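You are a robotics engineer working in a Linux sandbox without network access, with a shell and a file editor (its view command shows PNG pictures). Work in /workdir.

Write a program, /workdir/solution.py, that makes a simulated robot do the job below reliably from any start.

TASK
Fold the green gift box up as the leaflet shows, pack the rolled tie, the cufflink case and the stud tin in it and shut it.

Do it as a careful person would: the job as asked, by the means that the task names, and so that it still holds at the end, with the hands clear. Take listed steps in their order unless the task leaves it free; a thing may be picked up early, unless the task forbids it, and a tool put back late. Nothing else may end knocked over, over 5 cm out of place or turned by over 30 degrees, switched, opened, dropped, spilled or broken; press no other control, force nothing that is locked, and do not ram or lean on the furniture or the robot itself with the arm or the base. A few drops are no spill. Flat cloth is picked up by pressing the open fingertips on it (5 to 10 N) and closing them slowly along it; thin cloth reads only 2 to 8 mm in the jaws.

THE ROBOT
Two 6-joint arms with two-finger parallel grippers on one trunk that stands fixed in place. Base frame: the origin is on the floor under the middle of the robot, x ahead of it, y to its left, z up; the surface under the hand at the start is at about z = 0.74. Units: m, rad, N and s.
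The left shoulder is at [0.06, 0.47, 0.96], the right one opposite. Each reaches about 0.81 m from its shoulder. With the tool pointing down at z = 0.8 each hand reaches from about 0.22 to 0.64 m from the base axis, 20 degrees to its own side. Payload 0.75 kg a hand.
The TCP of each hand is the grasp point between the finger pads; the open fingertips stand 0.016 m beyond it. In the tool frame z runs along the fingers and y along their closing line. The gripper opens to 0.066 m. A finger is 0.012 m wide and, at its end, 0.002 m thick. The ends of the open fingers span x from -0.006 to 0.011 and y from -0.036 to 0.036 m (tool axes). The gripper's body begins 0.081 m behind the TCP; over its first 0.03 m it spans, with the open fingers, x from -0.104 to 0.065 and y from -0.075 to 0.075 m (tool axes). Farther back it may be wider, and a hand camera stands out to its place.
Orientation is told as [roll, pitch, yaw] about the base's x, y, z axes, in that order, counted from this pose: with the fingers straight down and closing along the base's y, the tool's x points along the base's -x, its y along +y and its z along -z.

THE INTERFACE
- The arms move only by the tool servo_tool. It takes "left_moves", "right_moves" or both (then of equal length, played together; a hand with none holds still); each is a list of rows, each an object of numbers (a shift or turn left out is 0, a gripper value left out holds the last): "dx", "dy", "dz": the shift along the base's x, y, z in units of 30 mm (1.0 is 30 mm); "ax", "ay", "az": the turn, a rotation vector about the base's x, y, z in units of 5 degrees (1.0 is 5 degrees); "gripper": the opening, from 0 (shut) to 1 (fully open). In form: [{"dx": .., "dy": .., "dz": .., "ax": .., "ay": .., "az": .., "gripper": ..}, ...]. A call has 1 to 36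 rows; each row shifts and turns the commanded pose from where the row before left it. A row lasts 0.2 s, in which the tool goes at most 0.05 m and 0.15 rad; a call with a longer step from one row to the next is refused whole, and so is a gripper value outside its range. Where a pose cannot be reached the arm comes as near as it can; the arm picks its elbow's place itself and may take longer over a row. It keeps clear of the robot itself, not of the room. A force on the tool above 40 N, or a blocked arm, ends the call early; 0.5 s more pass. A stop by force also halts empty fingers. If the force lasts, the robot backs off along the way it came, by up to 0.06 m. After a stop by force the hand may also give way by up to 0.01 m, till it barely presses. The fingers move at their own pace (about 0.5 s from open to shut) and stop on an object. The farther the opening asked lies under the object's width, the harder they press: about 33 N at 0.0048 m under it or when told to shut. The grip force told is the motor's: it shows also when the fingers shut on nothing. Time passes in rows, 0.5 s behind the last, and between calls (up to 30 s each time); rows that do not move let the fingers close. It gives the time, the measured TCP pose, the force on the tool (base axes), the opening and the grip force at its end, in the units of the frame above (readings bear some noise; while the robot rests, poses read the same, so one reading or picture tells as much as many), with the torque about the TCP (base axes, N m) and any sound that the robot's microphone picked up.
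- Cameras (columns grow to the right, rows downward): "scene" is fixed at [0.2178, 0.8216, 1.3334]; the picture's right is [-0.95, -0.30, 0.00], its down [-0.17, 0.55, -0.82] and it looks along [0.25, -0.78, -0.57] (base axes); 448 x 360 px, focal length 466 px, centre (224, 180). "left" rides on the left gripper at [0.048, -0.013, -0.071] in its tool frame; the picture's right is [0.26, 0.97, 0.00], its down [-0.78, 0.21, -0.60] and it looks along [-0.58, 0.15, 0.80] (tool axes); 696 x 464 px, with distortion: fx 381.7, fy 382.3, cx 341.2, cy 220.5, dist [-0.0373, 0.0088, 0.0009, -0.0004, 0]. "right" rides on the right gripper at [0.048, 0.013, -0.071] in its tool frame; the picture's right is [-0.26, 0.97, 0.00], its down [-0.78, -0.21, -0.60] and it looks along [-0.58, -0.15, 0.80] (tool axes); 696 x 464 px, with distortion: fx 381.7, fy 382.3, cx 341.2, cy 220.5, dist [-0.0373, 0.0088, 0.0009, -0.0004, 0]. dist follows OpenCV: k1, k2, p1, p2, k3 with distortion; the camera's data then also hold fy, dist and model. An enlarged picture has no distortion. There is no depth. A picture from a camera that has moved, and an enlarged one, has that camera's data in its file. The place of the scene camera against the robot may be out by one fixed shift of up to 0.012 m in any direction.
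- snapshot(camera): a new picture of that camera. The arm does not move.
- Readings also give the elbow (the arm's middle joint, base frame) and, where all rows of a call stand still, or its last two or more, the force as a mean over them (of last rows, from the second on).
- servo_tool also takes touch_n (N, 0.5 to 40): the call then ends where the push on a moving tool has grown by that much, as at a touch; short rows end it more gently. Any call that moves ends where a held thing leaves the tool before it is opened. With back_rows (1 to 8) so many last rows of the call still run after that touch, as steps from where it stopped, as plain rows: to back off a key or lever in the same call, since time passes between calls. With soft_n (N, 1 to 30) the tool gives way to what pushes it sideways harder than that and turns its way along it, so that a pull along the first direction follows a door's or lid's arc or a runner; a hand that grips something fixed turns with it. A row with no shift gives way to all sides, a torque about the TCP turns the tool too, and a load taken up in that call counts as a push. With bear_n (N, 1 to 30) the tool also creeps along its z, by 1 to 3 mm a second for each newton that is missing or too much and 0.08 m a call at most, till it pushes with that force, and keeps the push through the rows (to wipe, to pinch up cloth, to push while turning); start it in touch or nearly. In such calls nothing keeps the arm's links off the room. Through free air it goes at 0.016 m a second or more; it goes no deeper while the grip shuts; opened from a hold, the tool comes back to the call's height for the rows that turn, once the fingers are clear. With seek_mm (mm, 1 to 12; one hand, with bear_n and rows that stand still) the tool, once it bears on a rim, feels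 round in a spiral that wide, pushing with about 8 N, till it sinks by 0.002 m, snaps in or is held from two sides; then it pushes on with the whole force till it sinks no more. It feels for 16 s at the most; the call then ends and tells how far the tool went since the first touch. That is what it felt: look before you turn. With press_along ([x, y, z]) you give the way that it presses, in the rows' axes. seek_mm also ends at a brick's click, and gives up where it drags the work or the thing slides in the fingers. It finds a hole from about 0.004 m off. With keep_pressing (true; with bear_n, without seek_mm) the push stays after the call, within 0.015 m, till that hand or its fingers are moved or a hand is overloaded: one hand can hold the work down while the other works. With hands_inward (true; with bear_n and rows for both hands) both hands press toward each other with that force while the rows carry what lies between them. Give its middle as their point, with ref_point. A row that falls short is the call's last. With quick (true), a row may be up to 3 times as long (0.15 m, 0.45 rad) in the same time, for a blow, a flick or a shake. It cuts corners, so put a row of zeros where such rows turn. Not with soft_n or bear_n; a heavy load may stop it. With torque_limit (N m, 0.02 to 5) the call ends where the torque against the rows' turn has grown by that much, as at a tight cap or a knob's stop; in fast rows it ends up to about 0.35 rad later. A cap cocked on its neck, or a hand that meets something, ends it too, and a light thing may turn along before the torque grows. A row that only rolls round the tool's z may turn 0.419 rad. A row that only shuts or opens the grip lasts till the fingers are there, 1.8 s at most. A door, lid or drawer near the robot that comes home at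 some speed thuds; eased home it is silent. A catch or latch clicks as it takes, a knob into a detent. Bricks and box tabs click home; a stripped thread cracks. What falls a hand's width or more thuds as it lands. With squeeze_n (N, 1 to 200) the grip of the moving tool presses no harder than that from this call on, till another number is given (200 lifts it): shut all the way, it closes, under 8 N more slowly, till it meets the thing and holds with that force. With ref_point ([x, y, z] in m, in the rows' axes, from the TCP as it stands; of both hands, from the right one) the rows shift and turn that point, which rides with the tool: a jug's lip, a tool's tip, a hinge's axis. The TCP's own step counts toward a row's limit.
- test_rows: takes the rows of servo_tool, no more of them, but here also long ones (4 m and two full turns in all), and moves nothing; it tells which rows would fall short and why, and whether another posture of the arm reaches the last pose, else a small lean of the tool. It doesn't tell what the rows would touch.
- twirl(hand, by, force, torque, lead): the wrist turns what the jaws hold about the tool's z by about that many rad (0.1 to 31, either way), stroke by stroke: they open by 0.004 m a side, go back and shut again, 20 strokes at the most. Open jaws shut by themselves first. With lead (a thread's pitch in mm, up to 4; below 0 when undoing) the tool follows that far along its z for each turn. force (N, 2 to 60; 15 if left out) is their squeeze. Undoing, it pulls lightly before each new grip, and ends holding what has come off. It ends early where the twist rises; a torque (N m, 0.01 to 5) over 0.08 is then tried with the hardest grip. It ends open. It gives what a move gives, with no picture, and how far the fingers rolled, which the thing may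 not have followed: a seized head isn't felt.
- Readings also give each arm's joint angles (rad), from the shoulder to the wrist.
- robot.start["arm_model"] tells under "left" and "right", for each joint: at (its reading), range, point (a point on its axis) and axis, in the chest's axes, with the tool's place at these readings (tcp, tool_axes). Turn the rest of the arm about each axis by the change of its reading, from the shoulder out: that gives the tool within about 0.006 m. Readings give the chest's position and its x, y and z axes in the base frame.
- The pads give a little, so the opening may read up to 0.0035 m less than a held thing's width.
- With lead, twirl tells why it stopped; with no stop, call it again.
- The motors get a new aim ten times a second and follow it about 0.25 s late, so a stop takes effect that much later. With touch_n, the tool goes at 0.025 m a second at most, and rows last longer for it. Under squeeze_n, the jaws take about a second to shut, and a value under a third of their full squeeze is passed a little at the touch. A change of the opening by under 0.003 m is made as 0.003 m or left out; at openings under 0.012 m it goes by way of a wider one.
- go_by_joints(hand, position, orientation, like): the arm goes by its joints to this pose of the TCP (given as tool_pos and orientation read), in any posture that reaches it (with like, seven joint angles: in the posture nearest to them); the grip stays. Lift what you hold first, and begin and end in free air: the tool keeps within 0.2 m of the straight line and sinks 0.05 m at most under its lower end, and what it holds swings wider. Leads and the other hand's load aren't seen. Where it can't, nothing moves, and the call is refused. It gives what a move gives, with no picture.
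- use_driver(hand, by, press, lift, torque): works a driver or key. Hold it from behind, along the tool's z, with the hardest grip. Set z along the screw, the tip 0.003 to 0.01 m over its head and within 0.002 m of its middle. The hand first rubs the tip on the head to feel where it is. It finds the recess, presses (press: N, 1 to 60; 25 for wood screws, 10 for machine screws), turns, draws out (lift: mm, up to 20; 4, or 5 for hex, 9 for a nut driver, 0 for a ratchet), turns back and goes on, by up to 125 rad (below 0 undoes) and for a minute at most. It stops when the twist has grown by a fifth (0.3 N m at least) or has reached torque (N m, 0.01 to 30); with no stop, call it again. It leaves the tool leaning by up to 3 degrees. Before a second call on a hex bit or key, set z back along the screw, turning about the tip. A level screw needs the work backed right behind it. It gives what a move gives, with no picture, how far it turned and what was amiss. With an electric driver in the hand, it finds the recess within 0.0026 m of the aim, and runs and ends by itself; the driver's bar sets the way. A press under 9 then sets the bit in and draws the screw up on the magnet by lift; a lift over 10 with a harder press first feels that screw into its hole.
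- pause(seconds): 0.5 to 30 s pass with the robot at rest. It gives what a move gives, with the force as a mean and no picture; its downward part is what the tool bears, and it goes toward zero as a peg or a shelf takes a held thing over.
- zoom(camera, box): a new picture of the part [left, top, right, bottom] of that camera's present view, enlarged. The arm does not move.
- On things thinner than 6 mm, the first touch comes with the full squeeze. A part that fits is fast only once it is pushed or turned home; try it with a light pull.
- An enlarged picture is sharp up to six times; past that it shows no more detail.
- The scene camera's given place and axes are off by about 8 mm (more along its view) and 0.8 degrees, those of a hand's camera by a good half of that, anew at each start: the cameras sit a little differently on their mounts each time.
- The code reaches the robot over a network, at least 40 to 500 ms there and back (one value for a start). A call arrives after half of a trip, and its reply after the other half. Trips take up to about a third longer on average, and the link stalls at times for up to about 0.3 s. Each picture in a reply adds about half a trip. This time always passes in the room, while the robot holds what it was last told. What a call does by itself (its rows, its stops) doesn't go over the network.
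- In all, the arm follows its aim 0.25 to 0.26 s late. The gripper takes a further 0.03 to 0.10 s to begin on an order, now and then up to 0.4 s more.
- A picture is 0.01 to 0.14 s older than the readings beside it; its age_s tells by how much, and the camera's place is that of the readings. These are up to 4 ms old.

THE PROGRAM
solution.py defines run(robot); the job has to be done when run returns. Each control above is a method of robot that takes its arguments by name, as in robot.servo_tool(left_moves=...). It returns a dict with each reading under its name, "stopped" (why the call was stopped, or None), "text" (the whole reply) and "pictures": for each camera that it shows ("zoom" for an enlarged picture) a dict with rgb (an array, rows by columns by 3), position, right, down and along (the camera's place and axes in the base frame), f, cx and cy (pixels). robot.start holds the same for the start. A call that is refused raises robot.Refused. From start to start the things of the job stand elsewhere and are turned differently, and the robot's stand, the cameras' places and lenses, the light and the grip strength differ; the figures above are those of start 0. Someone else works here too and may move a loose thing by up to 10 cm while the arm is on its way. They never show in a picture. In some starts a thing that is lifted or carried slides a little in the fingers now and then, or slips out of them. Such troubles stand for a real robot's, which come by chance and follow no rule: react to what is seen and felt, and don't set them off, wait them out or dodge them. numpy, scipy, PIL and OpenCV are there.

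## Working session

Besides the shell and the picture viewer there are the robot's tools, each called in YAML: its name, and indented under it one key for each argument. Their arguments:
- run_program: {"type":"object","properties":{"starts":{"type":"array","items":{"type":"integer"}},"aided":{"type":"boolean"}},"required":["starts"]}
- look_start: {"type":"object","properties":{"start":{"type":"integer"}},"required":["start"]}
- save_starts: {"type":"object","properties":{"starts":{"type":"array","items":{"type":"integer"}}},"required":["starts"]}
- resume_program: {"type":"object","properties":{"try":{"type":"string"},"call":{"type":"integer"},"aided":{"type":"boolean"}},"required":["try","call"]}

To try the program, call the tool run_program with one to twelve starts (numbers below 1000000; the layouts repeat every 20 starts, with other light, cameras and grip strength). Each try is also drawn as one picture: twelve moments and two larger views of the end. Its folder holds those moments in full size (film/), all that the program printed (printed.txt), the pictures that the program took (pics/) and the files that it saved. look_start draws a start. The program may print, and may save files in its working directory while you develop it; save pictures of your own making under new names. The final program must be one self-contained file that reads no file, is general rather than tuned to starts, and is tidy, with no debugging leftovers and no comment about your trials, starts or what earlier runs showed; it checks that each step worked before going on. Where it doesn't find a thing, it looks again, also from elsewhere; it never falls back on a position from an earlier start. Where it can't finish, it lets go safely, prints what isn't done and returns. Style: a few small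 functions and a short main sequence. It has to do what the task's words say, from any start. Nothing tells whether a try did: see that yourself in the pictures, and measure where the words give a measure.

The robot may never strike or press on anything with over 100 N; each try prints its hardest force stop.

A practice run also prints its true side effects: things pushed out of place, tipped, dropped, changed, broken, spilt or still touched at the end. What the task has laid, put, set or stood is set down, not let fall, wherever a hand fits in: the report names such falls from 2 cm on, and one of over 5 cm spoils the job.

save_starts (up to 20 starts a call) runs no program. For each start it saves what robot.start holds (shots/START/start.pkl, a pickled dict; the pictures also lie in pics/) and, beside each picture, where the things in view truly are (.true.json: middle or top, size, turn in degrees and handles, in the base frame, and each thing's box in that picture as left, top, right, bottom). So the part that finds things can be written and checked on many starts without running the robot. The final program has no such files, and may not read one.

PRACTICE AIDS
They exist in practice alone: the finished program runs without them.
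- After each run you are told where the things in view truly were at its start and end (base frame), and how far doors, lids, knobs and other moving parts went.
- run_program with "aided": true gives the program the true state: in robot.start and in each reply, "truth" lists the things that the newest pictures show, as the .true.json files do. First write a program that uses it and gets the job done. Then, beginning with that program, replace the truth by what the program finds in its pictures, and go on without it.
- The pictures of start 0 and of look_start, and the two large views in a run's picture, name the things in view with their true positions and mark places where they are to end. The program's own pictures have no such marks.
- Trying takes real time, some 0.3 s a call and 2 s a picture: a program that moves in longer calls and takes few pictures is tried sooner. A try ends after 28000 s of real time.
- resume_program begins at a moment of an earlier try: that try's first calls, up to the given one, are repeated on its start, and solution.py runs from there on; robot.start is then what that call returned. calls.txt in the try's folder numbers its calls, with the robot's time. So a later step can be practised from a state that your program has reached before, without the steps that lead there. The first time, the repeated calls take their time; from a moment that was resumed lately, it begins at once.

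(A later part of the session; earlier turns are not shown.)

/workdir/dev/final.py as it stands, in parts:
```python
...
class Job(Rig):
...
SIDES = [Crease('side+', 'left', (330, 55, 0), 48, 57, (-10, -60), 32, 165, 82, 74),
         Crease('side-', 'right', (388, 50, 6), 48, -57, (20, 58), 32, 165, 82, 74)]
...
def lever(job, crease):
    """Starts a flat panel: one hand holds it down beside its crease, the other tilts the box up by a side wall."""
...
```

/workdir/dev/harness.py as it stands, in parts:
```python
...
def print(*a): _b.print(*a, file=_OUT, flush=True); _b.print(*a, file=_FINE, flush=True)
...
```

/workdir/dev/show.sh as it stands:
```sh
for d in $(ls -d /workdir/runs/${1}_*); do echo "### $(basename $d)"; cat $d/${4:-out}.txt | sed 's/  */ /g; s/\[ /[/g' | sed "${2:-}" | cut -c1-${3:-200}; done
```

run_program:
  starts: [3,6,18]
  aided: true

```text
start 3: the program ran to its end; ended at 1165 s after 552 calls; force stops 5, the hardest at 48 N; side effects: none; picture: runs/071_start3/film.png
truly, at the start (base frame, m): green gift box middle [0.305, 0.193, 0.741], turned 1.0 degrees; rolled tie middle [0.569, -0.054, 0.757], turned -89.0 degrees; green gift box inside top [0.305, 0.195, 0.743], turned 1.0 degrees; cufflink case middle [0.326, -0.167, 0.753], turned 67.0 degrees; stud tin middle [0.325, -0.07, 0.751], turned 80.0 degrees; box leaflet middle [0.602, 0.266, 0.873], turned -87.0 degrees; green gift box right back ear middle [0.419, 0.3, 0.741], turned to 0.0 degrees (shut 90.0, open 0.0); green gift box right lid wing middle [0.408, 0.404, 0.741], turned to 0.0 degrees (shut 90.0, open 0.0); green gift box right side middle [0.421, 0.194, 0.741], turned to 0.0 degrees (shut 90.0, open 0.0); green gift box back wall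 middle [0.304, 0.299, 0.741], turned to -0.0 degrees (shut 90.0, open 0.0); green gift box lid middle [0.302, 0.399, 0.741], turned to 0.0 degrees (shut 90.0, open 0.0); green gift box right front ear middle [0.422, 0.087, 0.741], turned to -0.0 degrees (shut 90.0, open 0.0); green gift box lid flap middle [0.301, 0.495, 0.741], turned to 0.0 degrees (shut 90.0, open 0.0); green gift box front wall middle [0.306, 0.087, 0.741], turned to -0.0 degrees (shut 90.0, open 0.0); green gift box left back ear middle [0.188, 0.297, 0.741], turned to 0.0 degrees (shut 90.0, open 0.0); green gift box inner wall middle [0.307, 0.033, 0.741], turned to 0.0 degrees (shut 90.0, open 0.0)
truly, at the end (base frame, m): green gift box middle [0.348, -0.013, 0.742], turned 4.0 degrees; rolled tie middle [0.551, -0.286, 0.757], turned -134.0 degrees; green gift box inside top [0.348, -0.012, 0.743], turned 4.0 degrees; cufflink case middle [0.363, -0.29, 0.753], turned 0.0 degrees; stud tin middle [0.458, -0.284, 0.751], turned 21.0 degrees; green gift box inner wall middle [0.354, -0.103, 0.795], turned to 71.2 degrees (shut 90.0, open 0.0); green gift box wall top middle [0.356, -0.125, 0.783], turned to 34.2 degrees (shut 90.0, open 0.0); green gift box left front ear middle [0.285, -0.1, 0.771], turned to 82.2 degrees (shut 90.0, open 0.0); box leaflet middle [0.603, 0.266, 0.873], turned -87.0 degrees; green gift box front wall middle [0.355, -0.11, 0.76], turned to 51.7 degrees (shut 90.0, open 0.0); green gift box left side middle [0.252, -0.02, 0.765], turned to 77.4 degrees (shut 90.0, open 0.0); green gift box right back ear middle [0.413, 0.076, 0.77], turned to 74.2 degrees (shut 90.0, open 0.0); green gift box right lid wing middle [0.44, 0.202, 0.742], turned to 0.1 degrees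 (shut 90.0, open 0.0); green gift box right front ear middle [0.421, -0.091, 0.77], turned to 82.6 degrees (shut 90.0, open 0.0); green gift box lid middle [0.335, 0.192, 0.741], turned to 0.0 degrees (shut 90.0, open 0.0); green gift box lid flap middle [0.329, 0.288, 0.742], turned to 0.1 degrees (shut 90.0, open 0.0)
truly, parts that move: green gift box right back ear turns from 90 (shut) to 0 (open) degrees: 0 at the start, -30.8 to 146.8 on the way, 74.2 at the end; green gift box right lid wing turns from 90 (shut) to 0 (open) degrees: 0 at the start, 0 to 0.1 on the way, 0.1 at the end; green gift box right side turns from 90 (shut) to 0 (open) degrees: 0 at the start, 0 to 148 on the way, 80 at the end; green gift box back wall turns from 90 (shut) to 0 (open) degrees: -0 at the start, -1.4 to 6.7 on the way, -0 at the end; green gift box lid turns from 90 (shut) to 0 (open) degrees: 0 at the start, -0.4 to 2.1 on the way, 0 at the end; green gift box right front ear turns from 90 (shut) to 0 (open) degrees: -0 at the start, -30.8 to 157.3 on the way, 82.6 at the end; green gift box lid flap turns from 90 (shut) to 0 (open) degrees: 0 at the start, 0 to 0.1 on the way, 0.1 at the end; green gift box front wall turns from 90 (shut) to 0 (open) degrees: -0 at the start, -1 to 93.3 on the way, 51.7 at the end

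start 6: the program ran to its end; ended at 1759 s after 800 calls; force stops 0; side effects: none; picture: runs/071_start6/film.png
truly, at the start (base frame, m): green gift box middle [0.473, 0.122, 0.741], turned -1.0 degrees; rolled tie middle [0.324, -0.146, 0.757], turned -1.0 degrees; green gift box inside top [0.473, 0.123, 0.743], turned -1.0 degrees; cufflink case middle [0.642, -0.108, 0.753], turned 80.0 degrees; stud tin middle [0.308, -0.042, 0.751], turned 98.0 degrees; green gift box left side middle [0.357, 0.123, 0.741], turned to 0.0 degrees (shut 90.0, open 0.0); green gift box left back ear middle [0.359, 0.228, 0.741], turned to 0.0 degrees (shut 90.0, open 0.0); green gift box left front ear middle [0.356, 0.016, 0.741], turned to -0.0 degrees (shut 90.0, open 0.0); green gift box back wall middle [0.474, 0.227, 0.741], turned to -0.0 degrees (shut 90.0, open 0.0); green gift box inner wall middle [0.471, -0.038, 0.741], turned to 0.0 degrees (shut 90.0, open 0.0); green gift box front wall middle [0.471, 0.016, 0.741], turned to -0.0 degrees (shut 90.0, open 0.0); green gift box wall top middle [0.471, -0.012, 0.741], turned to -0.0 degrees (shut 90.0, open 0.0); green gift box left lid wing middle [0.37, 0.332, 0.741], turned to 0.0 degrees (shut 90.0, open 0.0); green gift box lid middle [0.476, 0.328, 0.741], turned to 0.0 degrees (shut 90.0, open 0.0); green gift box right side middle [0.588, 0.12, 0.741], turned to 0.0 degrees (shut 90.0, open 0.0); green gift box right back ear middle [0.59, 0.225, 0.741], turned to 0.0 degrees (shut 90.0, open 0.0)
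truly, at the end (base frame, m): green gift box middle [0.343, -0.049, 0.741], turned -2.0 degrees; green gift box inside top [0.343, -0.048, 0.743], turned -2.0 degrees; green gift box wall top middle [0.34, -0.128, 0.79], turned to 79.6 degrees (shut 90.0, open 0.0); green gift box inner wall middle [0.34, -0.124, 0.767], turned to 99.4 degrees (shut 90.0, open 0.0); green gift box front wall middle [0.34, -0.131, 0.766], turned to 89.5 degrees (shut 90.0, open 0.0); green gift box lid flap middle [0.34, -0.12, 0.767], turned to 86.0 degrees (shut 90.0, open 0.0); green gift box lid middle [0.343, -0.042, 0.788], turned to 93.7 degrees (shut 90.0, open 0.0); green gift box left lid wing middle [0.256, -0.042, 0.769], turned to 90.2 degrees (shut 90.0, open 0.0); green gift box left side middle [0.251, -0.046, 0.766], turned to 89.4 degrees (shut 90.0, open 0.0); green gift box right lid wing middle [0.43, -0.048, 0.769], turned to 90.7 degrees (shut 90.0, open 0.0); green gift box back wall middle [0.346, 0.033, 0.766], turned to 87.5 degrees (shut 90.0, open 0.0); green gift box right side middle [0.434, -0.053, 0.766], turned to 91.5 degrees (shut 90.0, open 0.0); green gift box left back ear middle [0.282, 0.031, 0.766], turned to 89.8 degrees (shut 90.0, open 0.0); box leaflet middle [0.76, 0.228, 0.873], turned -75.0 degrees
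truly, parts that move: green gift box left side turns from 90 (shut) to 0 (open) degrees: 0 at the start, 0 to 148.3 on the way, 89.4 at the end; green gift box left back ear turns from 90 (shut) to 0 (open) degrees: 0 at the start, -30.9 to 172 on the way, 89.8 at the end; green gift box left front ear turns from 90 (shut) to 0 (open) degrees: -0 at the start, -31 to 156.8 on the way, 89.6 at the end; green gift box back wall turns from 90 (shut) to 0 (open) degrees: -0 at the start, -1.8 to 90.7 on the way, 87.5 at the end; green gift box inner wall turns from 90 (shut) to 0 (open) degrees: 0 at the start, 0 to 107.8 on the way, 99.4 at the end; green gift box front wall turns from 90 (shut) to 0 (open) degrees: -0 at the start, -1.2 to 89.9 on the way, 89.5 at the end; green gift box wall top turns from 90 (shut) to 0 (open) degrees: -0 at the start, -0.1 to 97.3 on the way, 79.6 at the end; green gift box left lid wing turns from 90 (shut) to 0 (open) degrees: 0 at the start, 0 to 172 on the way, 90.2 at the end

start 18: the program ran to its end; ended at 1794 s after 736 calls; force stops 0; side effects: none; picture: runs/071_start18/film.png
truly, at the start (base frame, m): green gift box middle [0.387, 0.006, 0.741], turned -13.0 degrees; rolled tie middle [0.572, -0.323, 0.757], turned 171.0 degrees; green gift box inside top [0.387, 0.007, 0.743], turned -13.0 degrees; cufflink case middle [0.317, -0.36, 0.753], turned 135.0 degrees; stud tin middle [0.565, -0.128, 0.751], turned -126.0 degrees; green gift box left side middle [0.274, 0.033, 0.741], turned to 0.0 degrees (shut 90.0, open 0.0); green gift box left front ear middle [0.25, -0.072, 0.741], turned to -0.0 degrees (shut 90.0, open 0.0); green gift box left back ear middle [0.299, 0.135, 0.741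], turned to 0.0 degrees (shut 90.0, open 0.0); green gift box inner wall middle [0.35, -0.15, 0.741], turned to 0.0 degrees (shut 90.0, open 0.0); green gift box front wall middle [0.362, -0.097, 0.741], turned to -0.0 degrees (shut 90.0, open 0.0); green gift box back wall middle [0.411, 0.109, 0.741], turned to -0.0 degrees (shut 90.0, open 0.0); green gift box wall top middle [0.356, -0.124, 0.741], turned to -0.0 degrees (shut 90.0, open 0.0); green gift box right side middle [0.499, -0.021, 0.741], turned to 0.0 degrees (shut 90.0, open 0.0); green gift box left lid wing middle [0.333, 0.234, 0.741], turned to 0.0 degrees (shut 90.0, open 0.0); green gift box right front ear middle [0.474, -0.125, 0.741], turned to -0.0 degrees (shut 90.0, open 0.0); green gift box lid middle [0.434, 0.207, 0.741], turned to 0.0 degrees (shut 90.0, open 0.0)
truly, at the end (base frame, m): green gift box middle [0.342, -0.038, 0.741], turned -1.0 degrees; green gift box inside top [0.342, -0.037, 0.743], turned -1.0 degrees; green gift box wall top middle [0.341, -0.117, 0.79], turned to 80.2 degrees (shut 90.0, open 0.0); green gift box inner wall middle [0.341, -0.113, 0.767], turned to 98.8 degrees (shut 90.0, open 0.0); green gift box front wall middle [0.341, -0.12, 0.766], turned to 89.5 degrees (shut 90.0, open 0.0); green gift box lid flap middle [0.341, -0.109, 0.764], turned to 84.9 degrees (shut 90.0, open 0.0); green gift box lid middle [0.343, -0.031, 0.786], turned to 94.8 degrees (shut 90.0, open 0.0); green gift box left lid wing middle [0.256, -0.032, 0.768], turned to 91.1 degrees (shut 90.0, open 0.0); green gift box left side middle [0.251, -0.036, 0.766], turned to 90.3 degrees (shut 90.0, open 0.0); green gift box back wall middle [0.344, 0.044, 0.766], turned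 to 87.5 degrees (shut 90.0, open 0.0); green gift box right lid wing middle [0.429, -0.036, 0.768], turned to 91.0 degrees (shut 90.0, open 0.0); green gift box right side middle [0.433, -0.04, 0.766], turned to 91.4 degrees (shut 90.0, open 0.0); green gift box left back ear middle [0.28, 0.041, 0.765], turned to 89.4 degrees (shut 90.0, open 0.0); box leaflet middle [0.748, 0.109, 0.873], turned -91.0 degrees
truly, parts that move: green gift box left side turns from 90 (shut) to 0 (open) degrees: 0 at the start, 0 to 154.6 on the way, 90.3 at the end; green gift box left front ear turns from 90 (shut) to 0 (open) degrees: -0 at the start, -53.5 to 155.5 on the way, 89.6 at the end; green gift box left back ear turns from 90 (shut) to 0 (open) degrees: 0 at the start, -53.5 to 172 on the way, 89.4 at the end; green gift box inner wall turns from 90 (shut) to 0 (open) degrees: 0 at the start, 0 to 109.1 on the way, 98.8 at the end; green gift box front wall turns from 90 (shut) to 0 (open) degrees: -0 at the start, -1.3 to 91 on the way, 89.5 at the end; green gift box back wall turns from 90 (shut) to 0 (open) degrees: -0 at the start, -1.9 to 90.7 on the way, 87.5 at the end; green gift box wall top turns from 90 (shut) to 0 (open) degrees: -0 at the start, -0.1 to 97.7 on the way, 80.2 at the end; green gift box right side turns from 90 (shut) to 0 (open) degrees: 0 at the start, 0 to 148.3 on the way, 91.4 at the end
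```

```bash
cd /workdir; sh dev/show.sh 071 '/offsets/d;/^ spot/d;/^park/d' 170
```

```text
### 071_start18
 calibrated [39] err [1.6 -0.1 -0.3] | [387. 6. -13.] | 
 look 0.93 [62] err [1.6 0. -0.3] | [387. 6. -13.] | 
drag (330, 55, 0) t=130
 look 0.91 [74] err [1.3 -0.1 0.3] | [332. 65. 1.] | 
nick side+ t=155
 look 0.90 [93] err [1.5 -0.2 0.5] | [322. 61. 2.] s+=3 | 
sweep side+ t=204
 look 0.86 [125] err [2.1 0.2 0.1] | [317. 62. 5.] s+=81 fe+=-18 be+=-18 | 
drag (388, 50, 6) t=278
 look 0.91 [137] err [2.2 0.4 0.5] | [381. 43. 5.] s+=81 fe+=-18 be+=-18 | 
lever side- t=306
 look 0.93 [158] err [1.6 -0. -0.3] | [381. 40. 6.] s-=11 s+=81 fe+=-18 be+=-18 w-=1 | 
sweep side- t=367
 look 0.92 [190] err [1.3 0.7 0.4] | [385. 41. 7.] s-=83 s+=81 fe-=-35 fe+=-18 be-=-35 be+=-18 w-=1 | 
fold_ears t=437
turn_ear back ear- t=437
 look 0.93 [209] err [1.7 0.1 0.2] | [384. 40. 7.] s-=80 s+=81 fe-=-35 fe+=-18 be-=79 be+=-18 F=-1 w-=1 | 
turn_ear front ear- t=500
 look 0.93 [228] err [2. -0.1 0.6] | [385. 39. 7.] s-=80 s+=81 fe-=82 fe+=-18 be-=79 be+=-18 B=-1 L=1 w-=1 | 
turn_ear back ear+ t=556
drag (345, 5, 0) t=556
 look 0.93 [240] err [1.8 0. -0.2] | [346. 4. 1.] s-=80 s+=81 fe-=81 fe+=-18 be-=79 be+=-18 w-=1 | 
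 look 0.93 [258] err [1.6 0.2 0.1] | [347. 8. 2.] s-=80 s+=76 fe-=81 fe+=-18 be-=79 be+=80 F=-1 w-=1 | 
turn_ear front ear+ t=629
 look 0.91 [276] err [1.4 0.2 0.1] | [347. 8. 2.] s-=80 s+=78 fe-=81 fe+=80 be-=79 be+=80 B=-1 w-=1 | 
fold_front t=677
lift_front t=677
 look 0.91 [302] err [1.9 -0. -0.1] | [348. 11. 3.] s-=79 s+=77 fe-=82 fe+=80 be-=79 be+=80 F=40 T=12 I=1 w-=1 | T~16
break_top t=739
 look 0.91 [321] err [1.5 0.1 -0.2] | [348. 11. 3.] s-=79 s+=77 fe-=81 fe+=80 be-=79 be+=80 F=24 T=35 I=1 w-=1 | 
lock_front t=788
 .. call 363 right heard: click, click
 look 0.91 [373] err [2. 0.4 0.2] | [350. 12. 4.] s-=89 s+=89 fe-=90 fe+=90 be-=79 be+=80 F=90 T=80 I=98 w-=1 | fe-~99 fe+~76 T~99 I~20
 CHEAT front ear-
 CHEAT front ear+
 CHEAT top
 CHEAT inner
slide (355, -80, 0) t=894
 look 0.90 [385] err [1.8 0.5 0.5] | [359. -79. -1.] s-=89 s+=89 fe-=90 fe+=90 be-=79 be+=80 F=90 T=80 I=99 w-=1 | T~84 I~95
lever wing+ t=931
 look 0.88 [406] err [2.6 0.5 0.2] | [360. -84. -1.] s-=92 s+=89 fe-=90 fe+=90 be-=79 be+=80 F=90 T=80 I=99 w-=1 w+=9 | T~84 I~95
sweep wing+ t=987
 look 0.89 [438] err [1.6 -0.4 -0.3] | [364. -81. 2.] s-=92 s+=89 fe-=90 fe+=90 be-=79 be+=80 F=90 T=80 I=99 w-=1 w+=96 | T~84 I~95
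slide (376, -80, 0) t=1059
 look 0.88 [450] err [1.5 0.5 0.2] | [374. -80. 0.] s-=92 s+=89 fe-=90 fe+=90 be-=79 be+=80 F=90 T=80 I=99 w-=1 w+=96 | T~84 I~95
lever wing- t=1084
 look 0.90 [471] err [1.8 -0.4 0.5] | [375. -80. -1.] s-=92 s+=90 fe-=90 fe+=90 be-=79 be+=80 F=90 T=80 I=99 w-=11 w+=96 | T~84 I~95
sweep wing- t=1139
 look 0.87 [503] err [2. -0.3 0.2] | [374. -81. -2.] s-=92 s+=90 fe-=90 fe+=90 be-=79 be+=80 F=90 T=80 I=99 w-=92 w+=96 | T~84 I~95
lever flap t=1212
 look 0.87 [523] err [1.9 -0.1 -0.4] | [371. -82. -1.] s-=90 s+=90 fe-=90 fe+=90 be-=79 be+=79 F=90 T=80 I=99 w-=92 w+=96 fl=11 | T~84 I~95
sweep flap t=1269
 look 0.87 [549] err [1.8 0.6 0.5] | [371. -83. -2.] s-=90 s+=90 fe-=90 fe+=90 be-=79 be+=79 F=90 T=80 I=99 w-=92 w+=96 fl=54 | T~84 I~95
raise_back_wall t=1324
press_ear back ear+ t=1324
slide (338, -25, 0) t=1324
 look 0.89 [561] err [2.3 -0.4 -0.2] | [341. -23. 0.] s-=90 s+=90 fe-=90 fe+=90 be-=79 be+=79 F=90 T=80 I=99 w-=92 w+=96 fl=54 | T~84 I~95
 look 0.89 [582] err [2.1 -0.5 0.3] | [342. -20. 0.] s-=90 s+=92 fe-=90 fe+=90 be-=79 be+=96 F=90 T=80 I=99 w-=92 w+=96 fl=54 | T~84 I~95 fl~49
press_ear back ear- t=1406
 look 0.86 [603] err [1.9 -0.3 0.3] | [342. -20. 0.] s-=90 s+=92 fe-=90 fe+=90 be-=97 be+=96 F=90 T=80 I=99 w-=92 w+=96 fl=54 | T~84 I~95 fl~49
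hoist t=1465
 look 0.89 [624] err [1.9 0.1 -0.2] | [342. -19. 1.] s-=90 s+=91 fe-=90 fe+=90 be-=97 be+=96 F=90 T=80 I=99 B=13 L=-1 w-=92 w+=91 fl=54 | T~84 I~95 fl~49
stand_back_wall t=1512
 look 0.81 [647] err [2.4 0.5 0.1] | [341. -43. -1.] s-=90 s+=91 fe-=90 fe+=90 be-=96 be+=96 F=90 T=80 I=99 B=29 w-=92 w+=91 fl=54 | T~84 I~95
pack t=1578
put_in rolled tie t=1578
put_in cufflink case t=1628
put_in stud tin t=1672
shut t=1709
close_lid t=1709
 look 0.92 [736] err [1.9 -1.1 -0.2] | [342. -38. -1.] s-=90 s+=91 fe-=90 fe+=90 be-=89 be+=90 F=90 T=80 I=99 B=88 L=95 w-=91 w+=91 fl=85 | be-~97 be+~96 T~84 I~95 L~92
 CHEAT back ear-
END t=1794 calls 736 wall 1557 from 02:27:54 cpu 100 [342. -38. -1.] s-=90 s+=91 fe-=90 fe+=90 be-=89 be+=90 F=90 T=80 I=99 B=88 L=95 w-=91 w+=91 fl=85 [('rolled tie', [0
### 071_start3
 calibrated [39] err [-2.7 -2.2 -0.8] | [305. 193. 1.] | 
 look 0.90 [96] err [-2.6 -2. -0.8] | [305. 193. 1.] | 
drag (330, 55, 0) t=173
 .. call 99 left stopped in row 5 (left hand): the force on the tool passed its limit at 47 N (the readings
bring the box into place: stopped in row 5 (left hand): the force on the tool passed its limit at 47 N (the readings are from after the stop); the commanded pose is now t
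 look 0.90 [106] err [-2.9 -2.6 -0.9] | [308. 191. 1.] | 
drag (330, 55, 0) t=188
 .. call 109 left stopped in row 5 (left hand): the force on the tool passed its limit at 40 N (the readings
bring the box into place: stopped in row 5 (left hand): the force on the tool passed its limit at 40 N (the readings are from after the stop); the commanded pose is now t
 look 0.89 [116] err [-2.7 -1.8 -0.9] | [308. 190. 1.] | 
drag (330, 55, 0) t=204
 .. call 119 left stopped in row 5 (left hand): the force on the tool passed its limit at 48 N (the readings
bring the box into place: stopped in row 5 (left hand): the force on the tool passed its limit at 48 N (the readings are from after the stop); the commanded pose is now t
 look 0.89 [126] err [-2. -2.6 -0.8] | [309. 189. 1.] | 
drag (330, 55, 0) t=219
 look 0.91 [138] err [-4. -2.2 -0.3] | [340. 62. 3.] | 
nick side+ t=241
 look 0.91 [157] err [-3.9 -2. -0.3] | [332. 58. 4.] | 
drag (330, 55, 0) t=285
 look 0.91 [169] err [-3.5 -3. -0.9] | [336. 55. 4.] | 
nick side+ t=305
 look 0.92 [188] err [-4.3 -2.5 -0.4] | [329. 50. 4.] s+=5 | 
sweep side+ t=350
 look 0.91 [220] err [-3.3 -2.3 -0.2] | [322. 50. 7.] s+=79 fe+=-15 be+=-15 | 
drag (388, 50, 6) t=417
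 look 0.93 [232] err [-3.8 -3.3 -0. ] | [394. 45. 7.] s+=79 fe+=-15 be+=-15 | 
lever side- t=442
bend the side- panel: a pose is out of reach
 look 0.92 [251] err [-4. -2.8 -0.6] | [389. 43. 7.] s+=79 fe+=-15 be+=-15 | 
lever side- t=492
bend the side- panel: a pose is out of reach
 look 0.94 [269] err [-3.9 -3.1 -0.8] | [403. 44. 8.] s-=9 s+=68 fe-=1 fe+=-12 be+=-13 w-=1 | 
sweep side- t=541
 look 0.91 [301] err [-3.8 -3.2 -0.8] | [419. 39. 11.] s-=77 s+=74 fe-=-8 fe+=-12 be-=-8 be+=-11 w-=1 | be-~-30
 CHEAT back ear-
fold_ears t=608
turn_ear back ear- t=608
drag (384, 35, 3) t=608
 look 0.92 [313] err [-4.1 -2.7 -0.2] | [380. 32. 6.] s-=76 s+=74 fe-=-8 fe+=-12 be-=-8 be+=-11 w-=1 | 
 look 0.93 [332] err [-4.3 -3.5 -0.6] | [379. 31. 6.] s-=74 s+=74 fe-=-8 fe+=-12 be-=79 be+=-11 w-=1 | 
turn_ear front ear- t=686
 look 0.93 [351] err [-4.3 -3.6 -0.2] | [379. 31. 6.] s-=74 s+=74 fe-=82 fe+=-12 be-=79 be+=-11 F=1 B=-1 w-=1 | 
turn_ear back ear+ t=737
drag (345, 5, 0) t=737
 look 0.93 [363] err [-4.1 -2.9 -0.7] | [347. 5. 2.] s-=74 s+=74 fe-=82 fe+=-12 be-=79 be+=-11 w-=1 | 
 look 0.92 [381] err [-4.2 -2.9 -0.7] | [347. 5. 2.] s-=74 s+=78 fe-=82 fe+=-12 be-=79 be+=75 w-=1 | 
turn_ear front ear+ t=802
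 look 0.90 [399] err [-4.1 -2.8 -0.1] | [342. 4. 1.] s-=74 s+=76 fe-=82 fe+=82 be-=79 be+=74 F=1 w-=1 | 
fold_front t=845
lift_front t=845
 look 0.89 [425] err [-4.5 -3. -0.5] | [344. 6. 2.] s-=74 s+=76 fe-=82 fe+=83 be-=79 be+=74 F=42 T=1 I=1 w-=1 | 
break_top t=901
 .. call 434 right stopped in row 5 (right hand): the held thing left the tool; the commanded pose is now the
bend the wall top: stopped in row 5 (right hand): the held thing left the tool; the commanded pose is now the measured one
 !! box moved 55 to [0.345, -0.017, 0.741] call 438 hand 0.34 away
 look 0.89 [442] err [-4.3 -2.6 -0.2] | [345. -17. 2.] s-=74 s+=76 fe-=82 fe+=82 be-=79 be+=74 F=41 T=30 I=1 B=2 w-=1 | fe+~86 T~34
lock_front t=941
 look 0.89 [504] err [-4.4 -3.7 -0.8] | [348. -15. 4.] s-=77 s+=80 fe-=82 fe+=83 be-=79 be+=74 F=48 T=34 I=71 w-=1 | fe+~52 T~66 I~37
 CHEAT front ear+
 CHEAT top
 CHEAT inner
lock_front t=1049
 .. call 520 right stopped in row 3 (right hand): the force on the tool passed its limit at 47 N (the reading
lock the inner wall: stopped in row 3 (right hand): the force on the tool passed its limit at 47 N (the readings are from after the stop); the commanded pose is now the m
 look 0.90 [528] err [-4.4 -3.1 -0.8] | [348. -14. 4.] s-=77 s+=80 fe-=82 fe+=83 be-=79 be+=74 F=49 T=34 I=71 w-=1 | fe-~75 T~18 I~86
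 CHEAT top
 CHEAT inner
lock_front t=1107
 .. call 544 right stopped in row 3 (right hand): the force on the tool passed its limit at 42 N (the reading
lock the inner wall: stopped in row 3 (right hand): the force on the tool passed its limit at 42 N (the readings are from after the stop); the commanded pose is now the m
 look 0.89 [552] err [-4.1 -3.6 -0.8] | [348. -13. 4.] s-=77 s+=80 fe-=82 fe+=83 be-=79 be+=74 F=52 T=34 I=71 w-=1 | fe-~78 fe+~56 T~39 I~66
 CHEAT front ear+
The job is not finished: could not lock the inner wall
END t=1165 calls 552 wall 992 from 02:27:54 cpu 100 [348. -13. 4.] s-=77 s+=80 fe-=82 fe+=83 be-=79 be+=74 F=52 T=34 I=71 w-=1 [('rolled tie', [0.551, -0.286, 0.757]), ('
### 071_start6
 calibrated [39] err [0. 4.8 0.6] | [473. 122. -1.] | 
 look 0.94 [96] err [0.5 4.7 0.6] | [473. 122. -1.] | 
drag (330, 55, 0) t=181
 look 0.90 [108] err [0.5 4.2 0.7] | [333. 47. -1.] | 
nick side+ t=204
 look 0.90 [127] err [1.1 4.4 0.6] | [324. 45. 0.] s+=5 | 
sweep side+ t=248
 look 0.90 [159] err [0.9 4.4 1. ] | [320. 46. 2.] s+=79 fe+=-17 be+=-17 | 
drag (388, 50, 6) t=315
 look 0.92 [171] err [1.7 4.5 0.2] | [386. 38. 3.] s+=79 fe+=-17 be+=-17 | 
lever side- t=340
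 look 0.93 [192] err [0.7 4. 0.2] | [385. 37. 3.] s-=11 s+=80 fe+=-17 be+=-17 F=1 w-=1 | 
sweep side- t=396
 look 0.88 [224] err [1.4 4.8 0.9] | [391. 37. 5.] s-=79 s+=79 fe-=-16 fe+=-17 be-=-16 be+=-17 w-=1 | 
fold_ears t=459
turn_ear back ear- t=459
 look 0.90 [243] err [0.7 4.7 0.5] | [389. 34. 5.] s-=76 s+=79 fe-=-16 fe+=-17 be-=82 be+=-17 w-=1 | 
turn_ear front ear- t=518
 look 0.92 [262] err [1. 4.6 0.2] | [393. 30. 5.] s-=75 s+=79 fe-=83 fe+=-17 be-=82 be+=-17 F=1 B=-1 w-=1 | 
turn_ear back ear+ t=570
drag (345, 5, 0) t=570
 look 0.91 [274] err [0.8 4.9 0.8] | [344. -1. 1.] s-=75 s+=79 fe-=83 fe+=-17 be-=82 be+=-17 w-=1 | 
 look 0.91 [292] err [1.4 3.8 0.2] | [346. 3. 2.] s-=75 s+=76 fe-=83 fe+=-17 be-=82 be+=76 w-=1 | 
turn_ear front ear+ t=636
 look 0.90 [310] err [1.6 4.2 0.7] | [344. 2. 1.] s-=75 s+=76 fe-=83 fe+=80 be-=82 be+=76 F=1 B=-1 w-=1 | 
fold_front t=680
lift_front t=680
 look 0.87 [336] err [0.9 3.9 0.1] | [346. 3. 2.] s-=75 s+=75 fe-=83 fe+=80 be-=82 be+=76 F=39 T=13 I=1 w-=1 | T~17
break_top t=736
 look 0.89 [355] err [0.8 3.9 -0. ] | [346. 1. 2.] s-=75 s+=75 fe-=83 fe+=80 be-=82 be+=76 F=22 T=37 I=1 w-=1 | T~41
lock_front t=782
 .. call 391 right heard: click, click
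 look 0.89 [402] err [0.8 4.1 0.5] | [346. -2. 2.] s-=89 s+=89 fe-=90 fe+=90 be-=82 be+=76 F=90 T=80 I=99 w-=1 | fe-~-30 fe+~77 T~101 I~20
 CHEAT front ear-
 CHEAT front ear+
 CHEAT top
 CHEAT inner
slide (355, -80, 0) t=867
 look 0.88 [414] err [2.3 4.3 0.5] | [353. -85. 0.] s-=89 s+=89 fe-=90 fe+=90 be-=82 be+=76 F=90 T=80 I=99 w-=1 | T~84 I~95
lever wing+ t=902
 look 0.89 [435] err [1.6 4.7 0.7] | [356. -87. 0.] s-=92 s+=89 fe-=90 fe+=90 be-=82 be+=76 F=90 T=80 I=99 w-=1 w+=9 | T~84 I~95 w-~5
sweep wing+ t=953
 look 0.86 [467] err [2.2 4.5 0.1] | [356. -89. 2.] s-=92 s+=89 fe-=90 fe+=90 be-=82 be+=76 F=90 T=80 I=99 w-=1 w+=95 | T~84 I~95
slide (376, -80, 0) t=1016
 look 0.88 [479] err [2.6 4.4 0.5] | [373. -86. 0.] s-=92 s+=89 fe-=90 fe+=90 be-=82 be+=76 F=90 T=80 I=99 w-=1 w+=95 | T~84 I~95
lever wing- t=1038
 look 0.89 [500] err [1.7 3.9 0.3] | [376. -84. 0.] s-=92 s+=89 fe-=90 fe+=90 be-=82 be+=76 F=90 T=80 I=99 w-=12 w+=95 | T~84 I~95
sweep wing- t=1089
 look 0.88 [532] err [2.5 3.9 0.8] | [375. -84. -2.] s-=92 s+=89 fe-=90 fe+=90 be-=82 be+=75 F=90 T=80 I=99 w-=90 w+=95 | T~84 I~95
lever flap t=1154
 look 0.85 [551] err [1.5 4.4 0.6] | [376. -86. -1.] s-=90 s+=89 fe-=90 fe+=90 be-=81 be+=75 F=90 T=80 I=99 w-=90 w+=95 fl=12 | T~84 I~95 fl~1
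 CHEAT flap
sweep flap t=1206
 look 0.85 [577] err [1.6 4.4 0.5] | [373. -92. -1.] s-=90 s+=89 fe-=90 fe+=90 be-=81 be+=75 F=90 T=80 I=99 w-=90 w+=95 fl=53 | T~84 I~95
raise_back_wall t=1255
press_ear back ear+ t=1255
slide (338, -25, 0) t=1255
 look 0.90 [589] err [1. 4.7 0.3] | [340. -30. 0.] s-=90 s+=89 fe-=90 fe+=90 be-=81 be+=75 F=90 T=80 I=100 w-=90 w+=95 fl=53 | T~84 I~95
 look 0.88 [610] err [1.4 3.9 0.5] | [340. -28. 0.] s-=90 s+=92 fe-=90 fe+=90 be-=81 be+=96 F=90 T=80 I=100 w-=90 w+=95 fl=53 | T~84 I~95 fl~50
press_ear back ear- t=1330
 look 0.87 [630] err [1.6 4. 0.5] | [340. -27. 0.] s-=90 s+=92 fe-=90 fe+=90 be-=81 be+=96 F=90 T=80 I=99 w-=90 w+=95 fl=53 | T~84 I~95 fl~49
press_ear back ear- t=1383
 look 0.88 [651] err [1.3 3.9 0.7] | [343. -22. 0.] s-=89 s+=92 fe-=90 fe+=90 be-=96 be+=96 F=90 T=80 I=99 w-=90 w+=95 fl=53 | T~84 I~95 fl~49
hoist t=1437
 look 0.87 [672] err [0.8 4.2 0.2] | [343. -21. 1.] s-=89 s+=92 fe-=90 fe+=90 be-=96 be+=96 F=90 T=80 I=99 B=13 L=-1 w-=90 w+=91 fl=53 | T~84 I~95 fl~50
stand_back_wall t=1479
 look 0.89 [695] err [1.7 4.1 0.5] | [342. -46. -2.] s-=89 s+=92 fe-=90 fe+=90 be-=96 be+=96 F=90 T=80 I=99 B=28 w-=90 w+=91 fl=53 | T~84 I~95
pack t=1540
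put_in rolled tie t=1540
put_in cufflink case t=1582
put_in stud tin t=1618
 !! stud tin moved 47 to [0.401, -0.259, 0.752] call 736 hand 0.06 away
 !! stud tin moved 17 to [0.384, -0.261, 0.751] call 737 hand 0.06 away
pack the stud tin: the jaws missed the stud tin
 look 0.87 [744] err [1.7 4.1 0.5] | [342. -46. -2.] s-=89 s+=92 fe-=90 fe+=90 be-=96 be+=96 F=90 T=80 I=99 B=28 w-=90 w+=91 fl=53 | T~84 I~95
put_in stud tin t=1646
shut t=1683
close_lid t=1683
 look 0.86 [800] err [1.5 2. 0.1] | [343. -49. -2.] s-=89 s+=92 fe-=90 fe+=90 be-=90 be+=90 F=90 T=80 I=99 B=88 L=94 w-=90 w+=91 fl=86 | s-~92 be-~94 be+~94 T~84 I~95 fl~
 CHEAT flap
END t=1759 calls 800 wall 1490 from 02:27:54 cpu 102 [343. -49. -2.] s-=89 s+=92 fe-=90 fe+=90 be-=90 be+=90 F=90 T=80 I=99 B=88 L=94 w-=90 w+=91 fl=86 [('rolled tie', [0
```

```bash
cd /workdir
cp -r dev/src dev/src_071; grep -A9 -m1 -E '^drag' runs/071_start3/fine.txt | sed 's/  */ /g; s/\[ /[/g' | cut -c1-130; grep -A14 -m1 -E '^lever' runs/071_start3/fine.txt | sed 's/  */ /g; s/\[ /[/g' | cut -c1-130;  grep -A14 -m1 -E '^lever' runs/071_start18/fine.txt | sed 's/  */ /g; s/\[ /[/g' | cut -c1-130
```

```text
drag (330, 55, 0) t=173
 97 l [-38.2 57. 115.1] [27.7 56.4 115.3] w 65.9 F [2. -0.4 4.8] | [305. 193. 1.] 
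 98 l [-37.3 55.2 13.2] [28.6 54.3 13.5] w 65.9 F [2.1 -0.8 5. ] | [305. 193. 1.] 
 99 l [-38.2 57.6 5.8] [27.1 56.7 5.7] w 65.3 F [-2.7 1.3 5.8] | [308. 190. 1.] 
 .. call 99 left stopped in row 5 (left hand): the force on the tool passed its limit at 47 N (the readings
bring the box into place: stopped in row 5 (left hand): the force on the tool passed its limit at 47 N (the readings are from afte
 100 l [-38. 56.1 112.3] [27.9 54.9 112.1] w 65.9 F [-1.3 0. -8.4] | [308. 191. 1.] 
 101 l [40.9 163.5 302.3] [105.6 151. 301.9] w 65.9 F [1.6 -0.9 -6.6] | [308. 191. 1.] 
 102 r [-21.1 -271.1 297.6] [-82.6 -247.5 297.8] w 65.9 F [7.7 15. 5. ] | [308. 191. 1.] 
 103 l [41. 164.2 303.7] [105.8 151.7 303.5] w 65.9 F [0.4 -1. -4.6] | [308. 191. 1.] 
lever side- t=442
 233 l [98.8 72.3 176.4] [78.9 108.1 176.2] w 41.0 F [-11.1 11.4 -2.6] | [394. 45. 7.] s+=79 fe+=-15 be+=-15
 234 l [102.2 46.3 110.6] [61.3 46.3 112.7] w 41.0 F [-8.6 9.8 1.3] | [394. 45. 7.] s+=79 fe+=-15 be+=-15
 235 l [105.6 49.2 26.7] [64.6 49.4 26.5] w 41.0 F [2.7 -2.7 3.3] | [394. 45. 7.] s+=79 fe+=-15 be+=-15
 236 l [90.4 48.5 25.4] [88.2 48.6 25.4] w 2.2 F [4.2 -4.1 8.3] | [389. 45. 7.] s+=89 fe+=-15 be+=-15
 237 r [-100.9 -42.8 105.8] [-112.7 -42.8 106.1] w 11.8 F [4.6 3.7 2. ] | [389. 45. 7.] s+=90 fe+=-15 be+=-15
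 238 r [-100.5 -37.7 21.5] [-100.5 -37.7 21.5] w 0.0 F [-6.3 -7.9 4.4] | [389. 45. 7.] s+=90 fe+=-15 be+=-15
 239 r [-105.5 -43.3 5.1] [-105.5 -43.3 5.1] w 0.0 F [0.1 -3.5 34.9] | [389. 45. 7.] s+=90 fe+=-15 be+=-15
 240 r [-105.5 -43.5 5.2] [-105.5 -43.5 5.2] w 0.0 F [-6.6 -7.5 27.4] | [389. 45. 7.] s+=90 fe+=-15 be+=-15
bend the side- panel: a pose is out of reach
 241 l [98.2 48.4 25.2] [80. 48.6 25. ] w 18.2 F [3.5 -4.1 -0.2] | [389. 45. 7.] s+=79 fe+=-15 be+=-15
 242 l [99.1 46.4 108.7] [80.9 46.5 108.8] w 18.2 F [-0.2 0.1 -6.2] | [389. 45. 7.] s+=79 fe+=-15 be+=-15
 243 r [-105.1 -43.7 6.2] [-105.1 -43.7 6.2] w 0.0 F [6.3 9.5 -3. ] | [389. 45. 7.] s+=79 fe+=-15 be+=-15
 244 r [-104.3 -44.1 109.2] [-104.3 -44.1 109.2] w 0.0 F [0. 0.4 -7.4] | [389. 43. 7.] s+=79 fe+=-15 be+=-15
 245 l [65.2 128.8 253.3] [113.1 174. 250.8] w 65.9 F [6.8 -6.7 -1.3] | [389. 43. 7.] s+=79 fe+=-15 be+=-15
lever side- t=306
 138 l [105.7 76.8 176.1] [86.3 110.6 175.8] w 38.9 F [-11.7 11.8 -2.8] | [381. 43. 5.] s+=81 fe+=-18 be+=-18
 139 l [109.9 48.4 111.1] [71. 48.1 112.6] w 38.9 F [1.7 -2. 2.9] | [381. 43. 5.] s+=81 fe+=-18 be+=-18
 140 l [109.7 54.3 27.4] [70.8 54.3 27.6] w 38.9 F [3.6 -3.2 3.8] | [381. 43. 5.] s+=81 fe+=-18 be+=-18
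 141 l [96.1 54.5 26.6] [93.9 54.5 26.6] w 2.2 F [3.9 -3.7 9.4] | [374. 43. 4.] s+=88 fe+=-18 be+=-18
 142 r [-93.9 -42.1 114.1] [-93.9 -42.1 114.1] w 0.0 F [1.3 1.5 3.1] | [374. 43. 4.] s+=88 fe+=-18 be+=-18
 143 r [-92. -39.3 17.2] [-92. -39.3 17.2] w 0.0 F [1.2 1.4 3.5] | [374. 43. 4.] s+=89 fe+=-18 be+=-18
 144 r [-94.6 -43. 5.9] [-94.6 -43. 5.9] w 0.0 F [-7.1 -12.5 34.4] | [374. 43. 4.] s+=89 fe+=-18 be+=-18
 145 r [-95.6 -43. 5.9] [-95.6 -43. 5.9] w 0.0 F [-8.6 -13.1 27.2] | [375. 43. 4.] s+=89 fe+=-18 be+=-18
 146 l [67. 52.5 121.5] [65.1 52.4 120.3] w 2.2 F [6.8 -9.9 -6.2] | [364. 40. 2.] s-=32 s+=90 fe+=-18 be+=-18 F=5 B=9 tilt 32
 147 l [88.3 53.4 62.8] [86.1 53.3 62.4] w 2.2 F [-9.4 7.8 0. ] | [376. 41. 2.] s-=12 s+=90 fe+=-18 be+=-18 F=3 B=2 tilt 11
 148 r [-96.3 -38.3 7.2] [-96.3 -38.3 7.2] w 0.0 F [-1.4 -2.1 -4.2] | [379. 41. 4.] s-=11 s+=90 fe+=-18 be+=-18 F=1 B=2 tilt 11
 149 r [-97.8 -38.6 112.6] [-97.8 -38.6 112.6] w 0.0 F [-0.5 0.1 -6.7] | [380. 40. 4.] s-=11 s+=90 fe+=-18 be+=-18 F=1 B=2 L=2 til
 150 l [110. 53.1 26.1] [79.9 52.6 26.4] w 30.1 F [-4.4 4.4 1.9] | [381. 40. 6.] s-=11 s+=81 fe+=-18 be+=-18
 151 l [112.2 53.3 110.4] [82.1 52.9 110.6] w 30.1 F [-1.6 0.7 -4.9] | [381. 40. 6.] s-=11 s+=81 fe+=-18 be+=-18
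```

View /workdir/runs/071_start6/film.png

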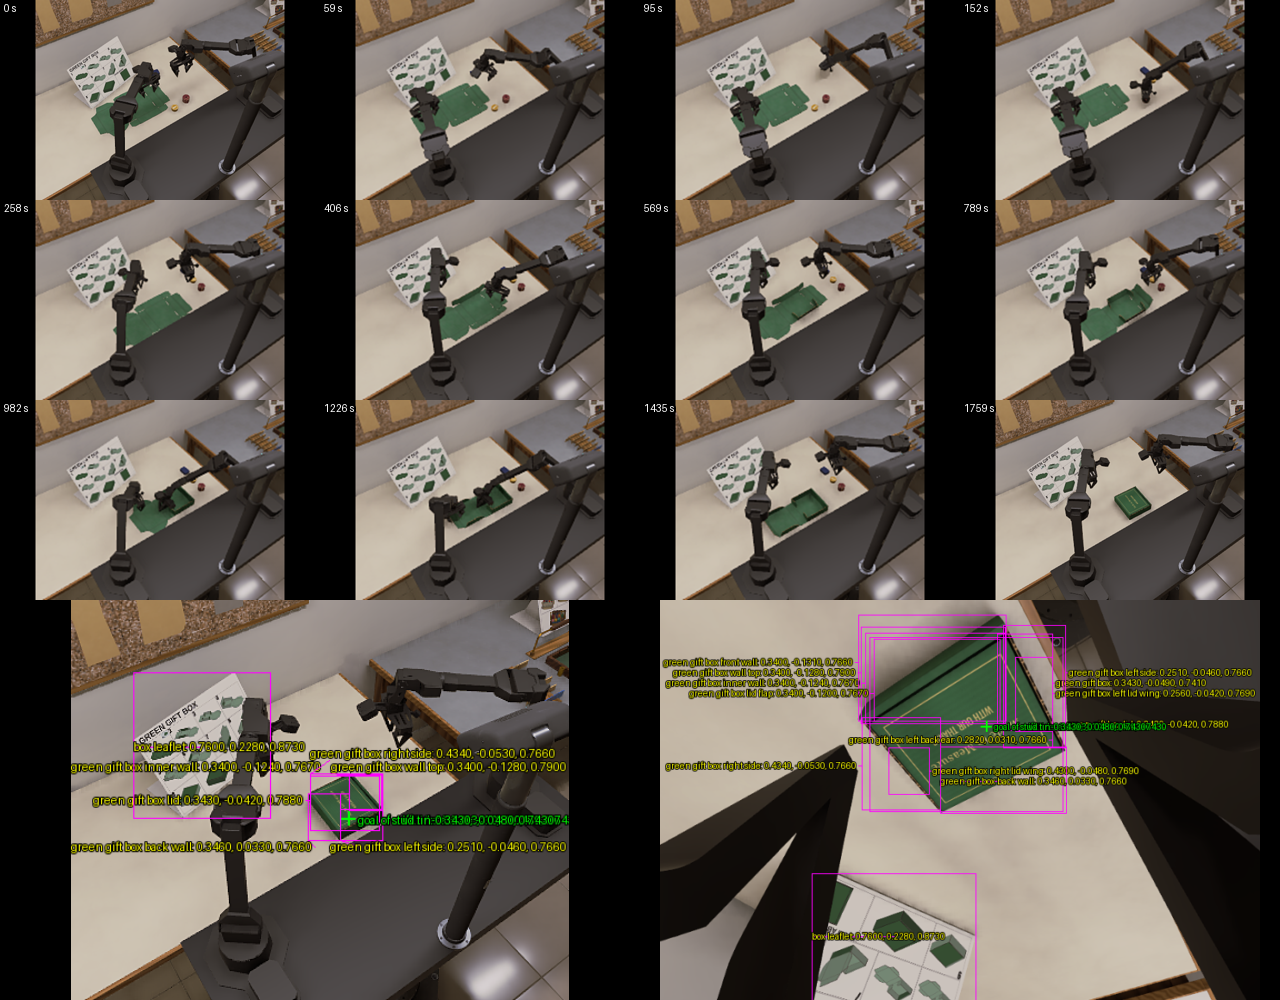

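```bash
cd /workdir; cat > dev/st.py <<'E'
"""load a Job from a run's saved state, with a kinematic play that prints joint angles"""
import sys,pickle; sys.path.insert(0,'/workdir/dev'); import build, final
from final import *
import __main__
for n in ('Thing','Crease'): 
    if hasattr(final,n): setattr(__main__,n,getattr(final,n))
np.set_printoptions(precision=1,suppress=True,linewidth=190)
class Fake:
    class Refused(Exception): pass
    def __init__(s,start): s.start=start
def load(run,call):
    L=pickle.load(open(f'/workdir/runs/{run}/log.pkl','rb')); job=Job(Fake(L['model'])); S=pickle.loads(L['states'][call])
    job.box.__dict__.update(S['box']); job.__dict__.update(S['job'])
    for a,d in zip(job.arms,S['arms']): a.__dict__.update(d)
    return job
def play(job,arm,joints,grips,loads=None,**k):
    arm.q=arm.goal=arm.aim=np.array(joints[-1]); arm.grip=grips[-1]; arm.load=np.zeros(6) if loads is None else loads[-1]; arm.width=arm.grip
    print(arm.side[0],len(joints),np.degrees(joints[-1]).round())
Job.play=play; Job.look=lambda job:None
E
cat > dev/t9.py <<'E'
from st import *
job=load('071_start3',232); print(np.degrees(job.left.range.T))
lever(job,SIDES[1])
E
cd dev; python3 t9.py 2>&1 | tail -n 22
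```

```text
[[-175. -104.    2. -175. -105. -175.]
 [ 175.   70.  178.  175.  126.  175.]]
l 52 [ 41.  44.  59.   1.  74. 139.]
l 6 [ 41.  50.  64.   1.  62. 138.]
l 4 [ 41.  50.  64.   1.  62. 138.]
r 15 [ 57.  27.  93.  25.  41. -55.]
r 7 [ 57.  38.  96.  34.  28. -66.]
r 9 [ 57.  39.  96.  35.  27. -68.]
r 1 [ 57.  39.  96.  35.  27. -68.]
Traceback (most recent call last):
  File "/workdir/dev/t9.py", line 3, in <module>
    lever(job,SIDES[1])
    ~~~~~^^^^^^^^^^^^^^
  File "/workdir/dev/final.py", line 944, in lever
    job.work(arm, *[tilted(angle) for angle in np.linspace(0, most, 5)[1:]], pace=7, push=UP * 3)
    ~~~~~~~~^^^^^^^^^^^^^^^^^^^^^^^^^^^^^^^^^^^^^^^^^^^^^^^^^^^^^^^^^^^^^^^^^^^^^^^^^^^^^^^^^^^^^
  File "/workdir/dev/final.py", line 582, in work
    self.follow(arm, [self.in_base(waypoint) for waypoint in path], push=self.box.axes @ push, **options)
    ~~~~~~~~~~~^^^^^^^^^^^^^^^^^^^^^^^^^^^^^^^^^^^^^^^^^^^^^^^^^^^^^^^^^^^^^^^^^^^^^^^^^^^^^^^^^^^^^^^^^^
  File "/workdir/dev/final.py", line 191, in follow
    raise Trouble('a pose is out of reach')
final.Trouble: a pose is out of reach
```

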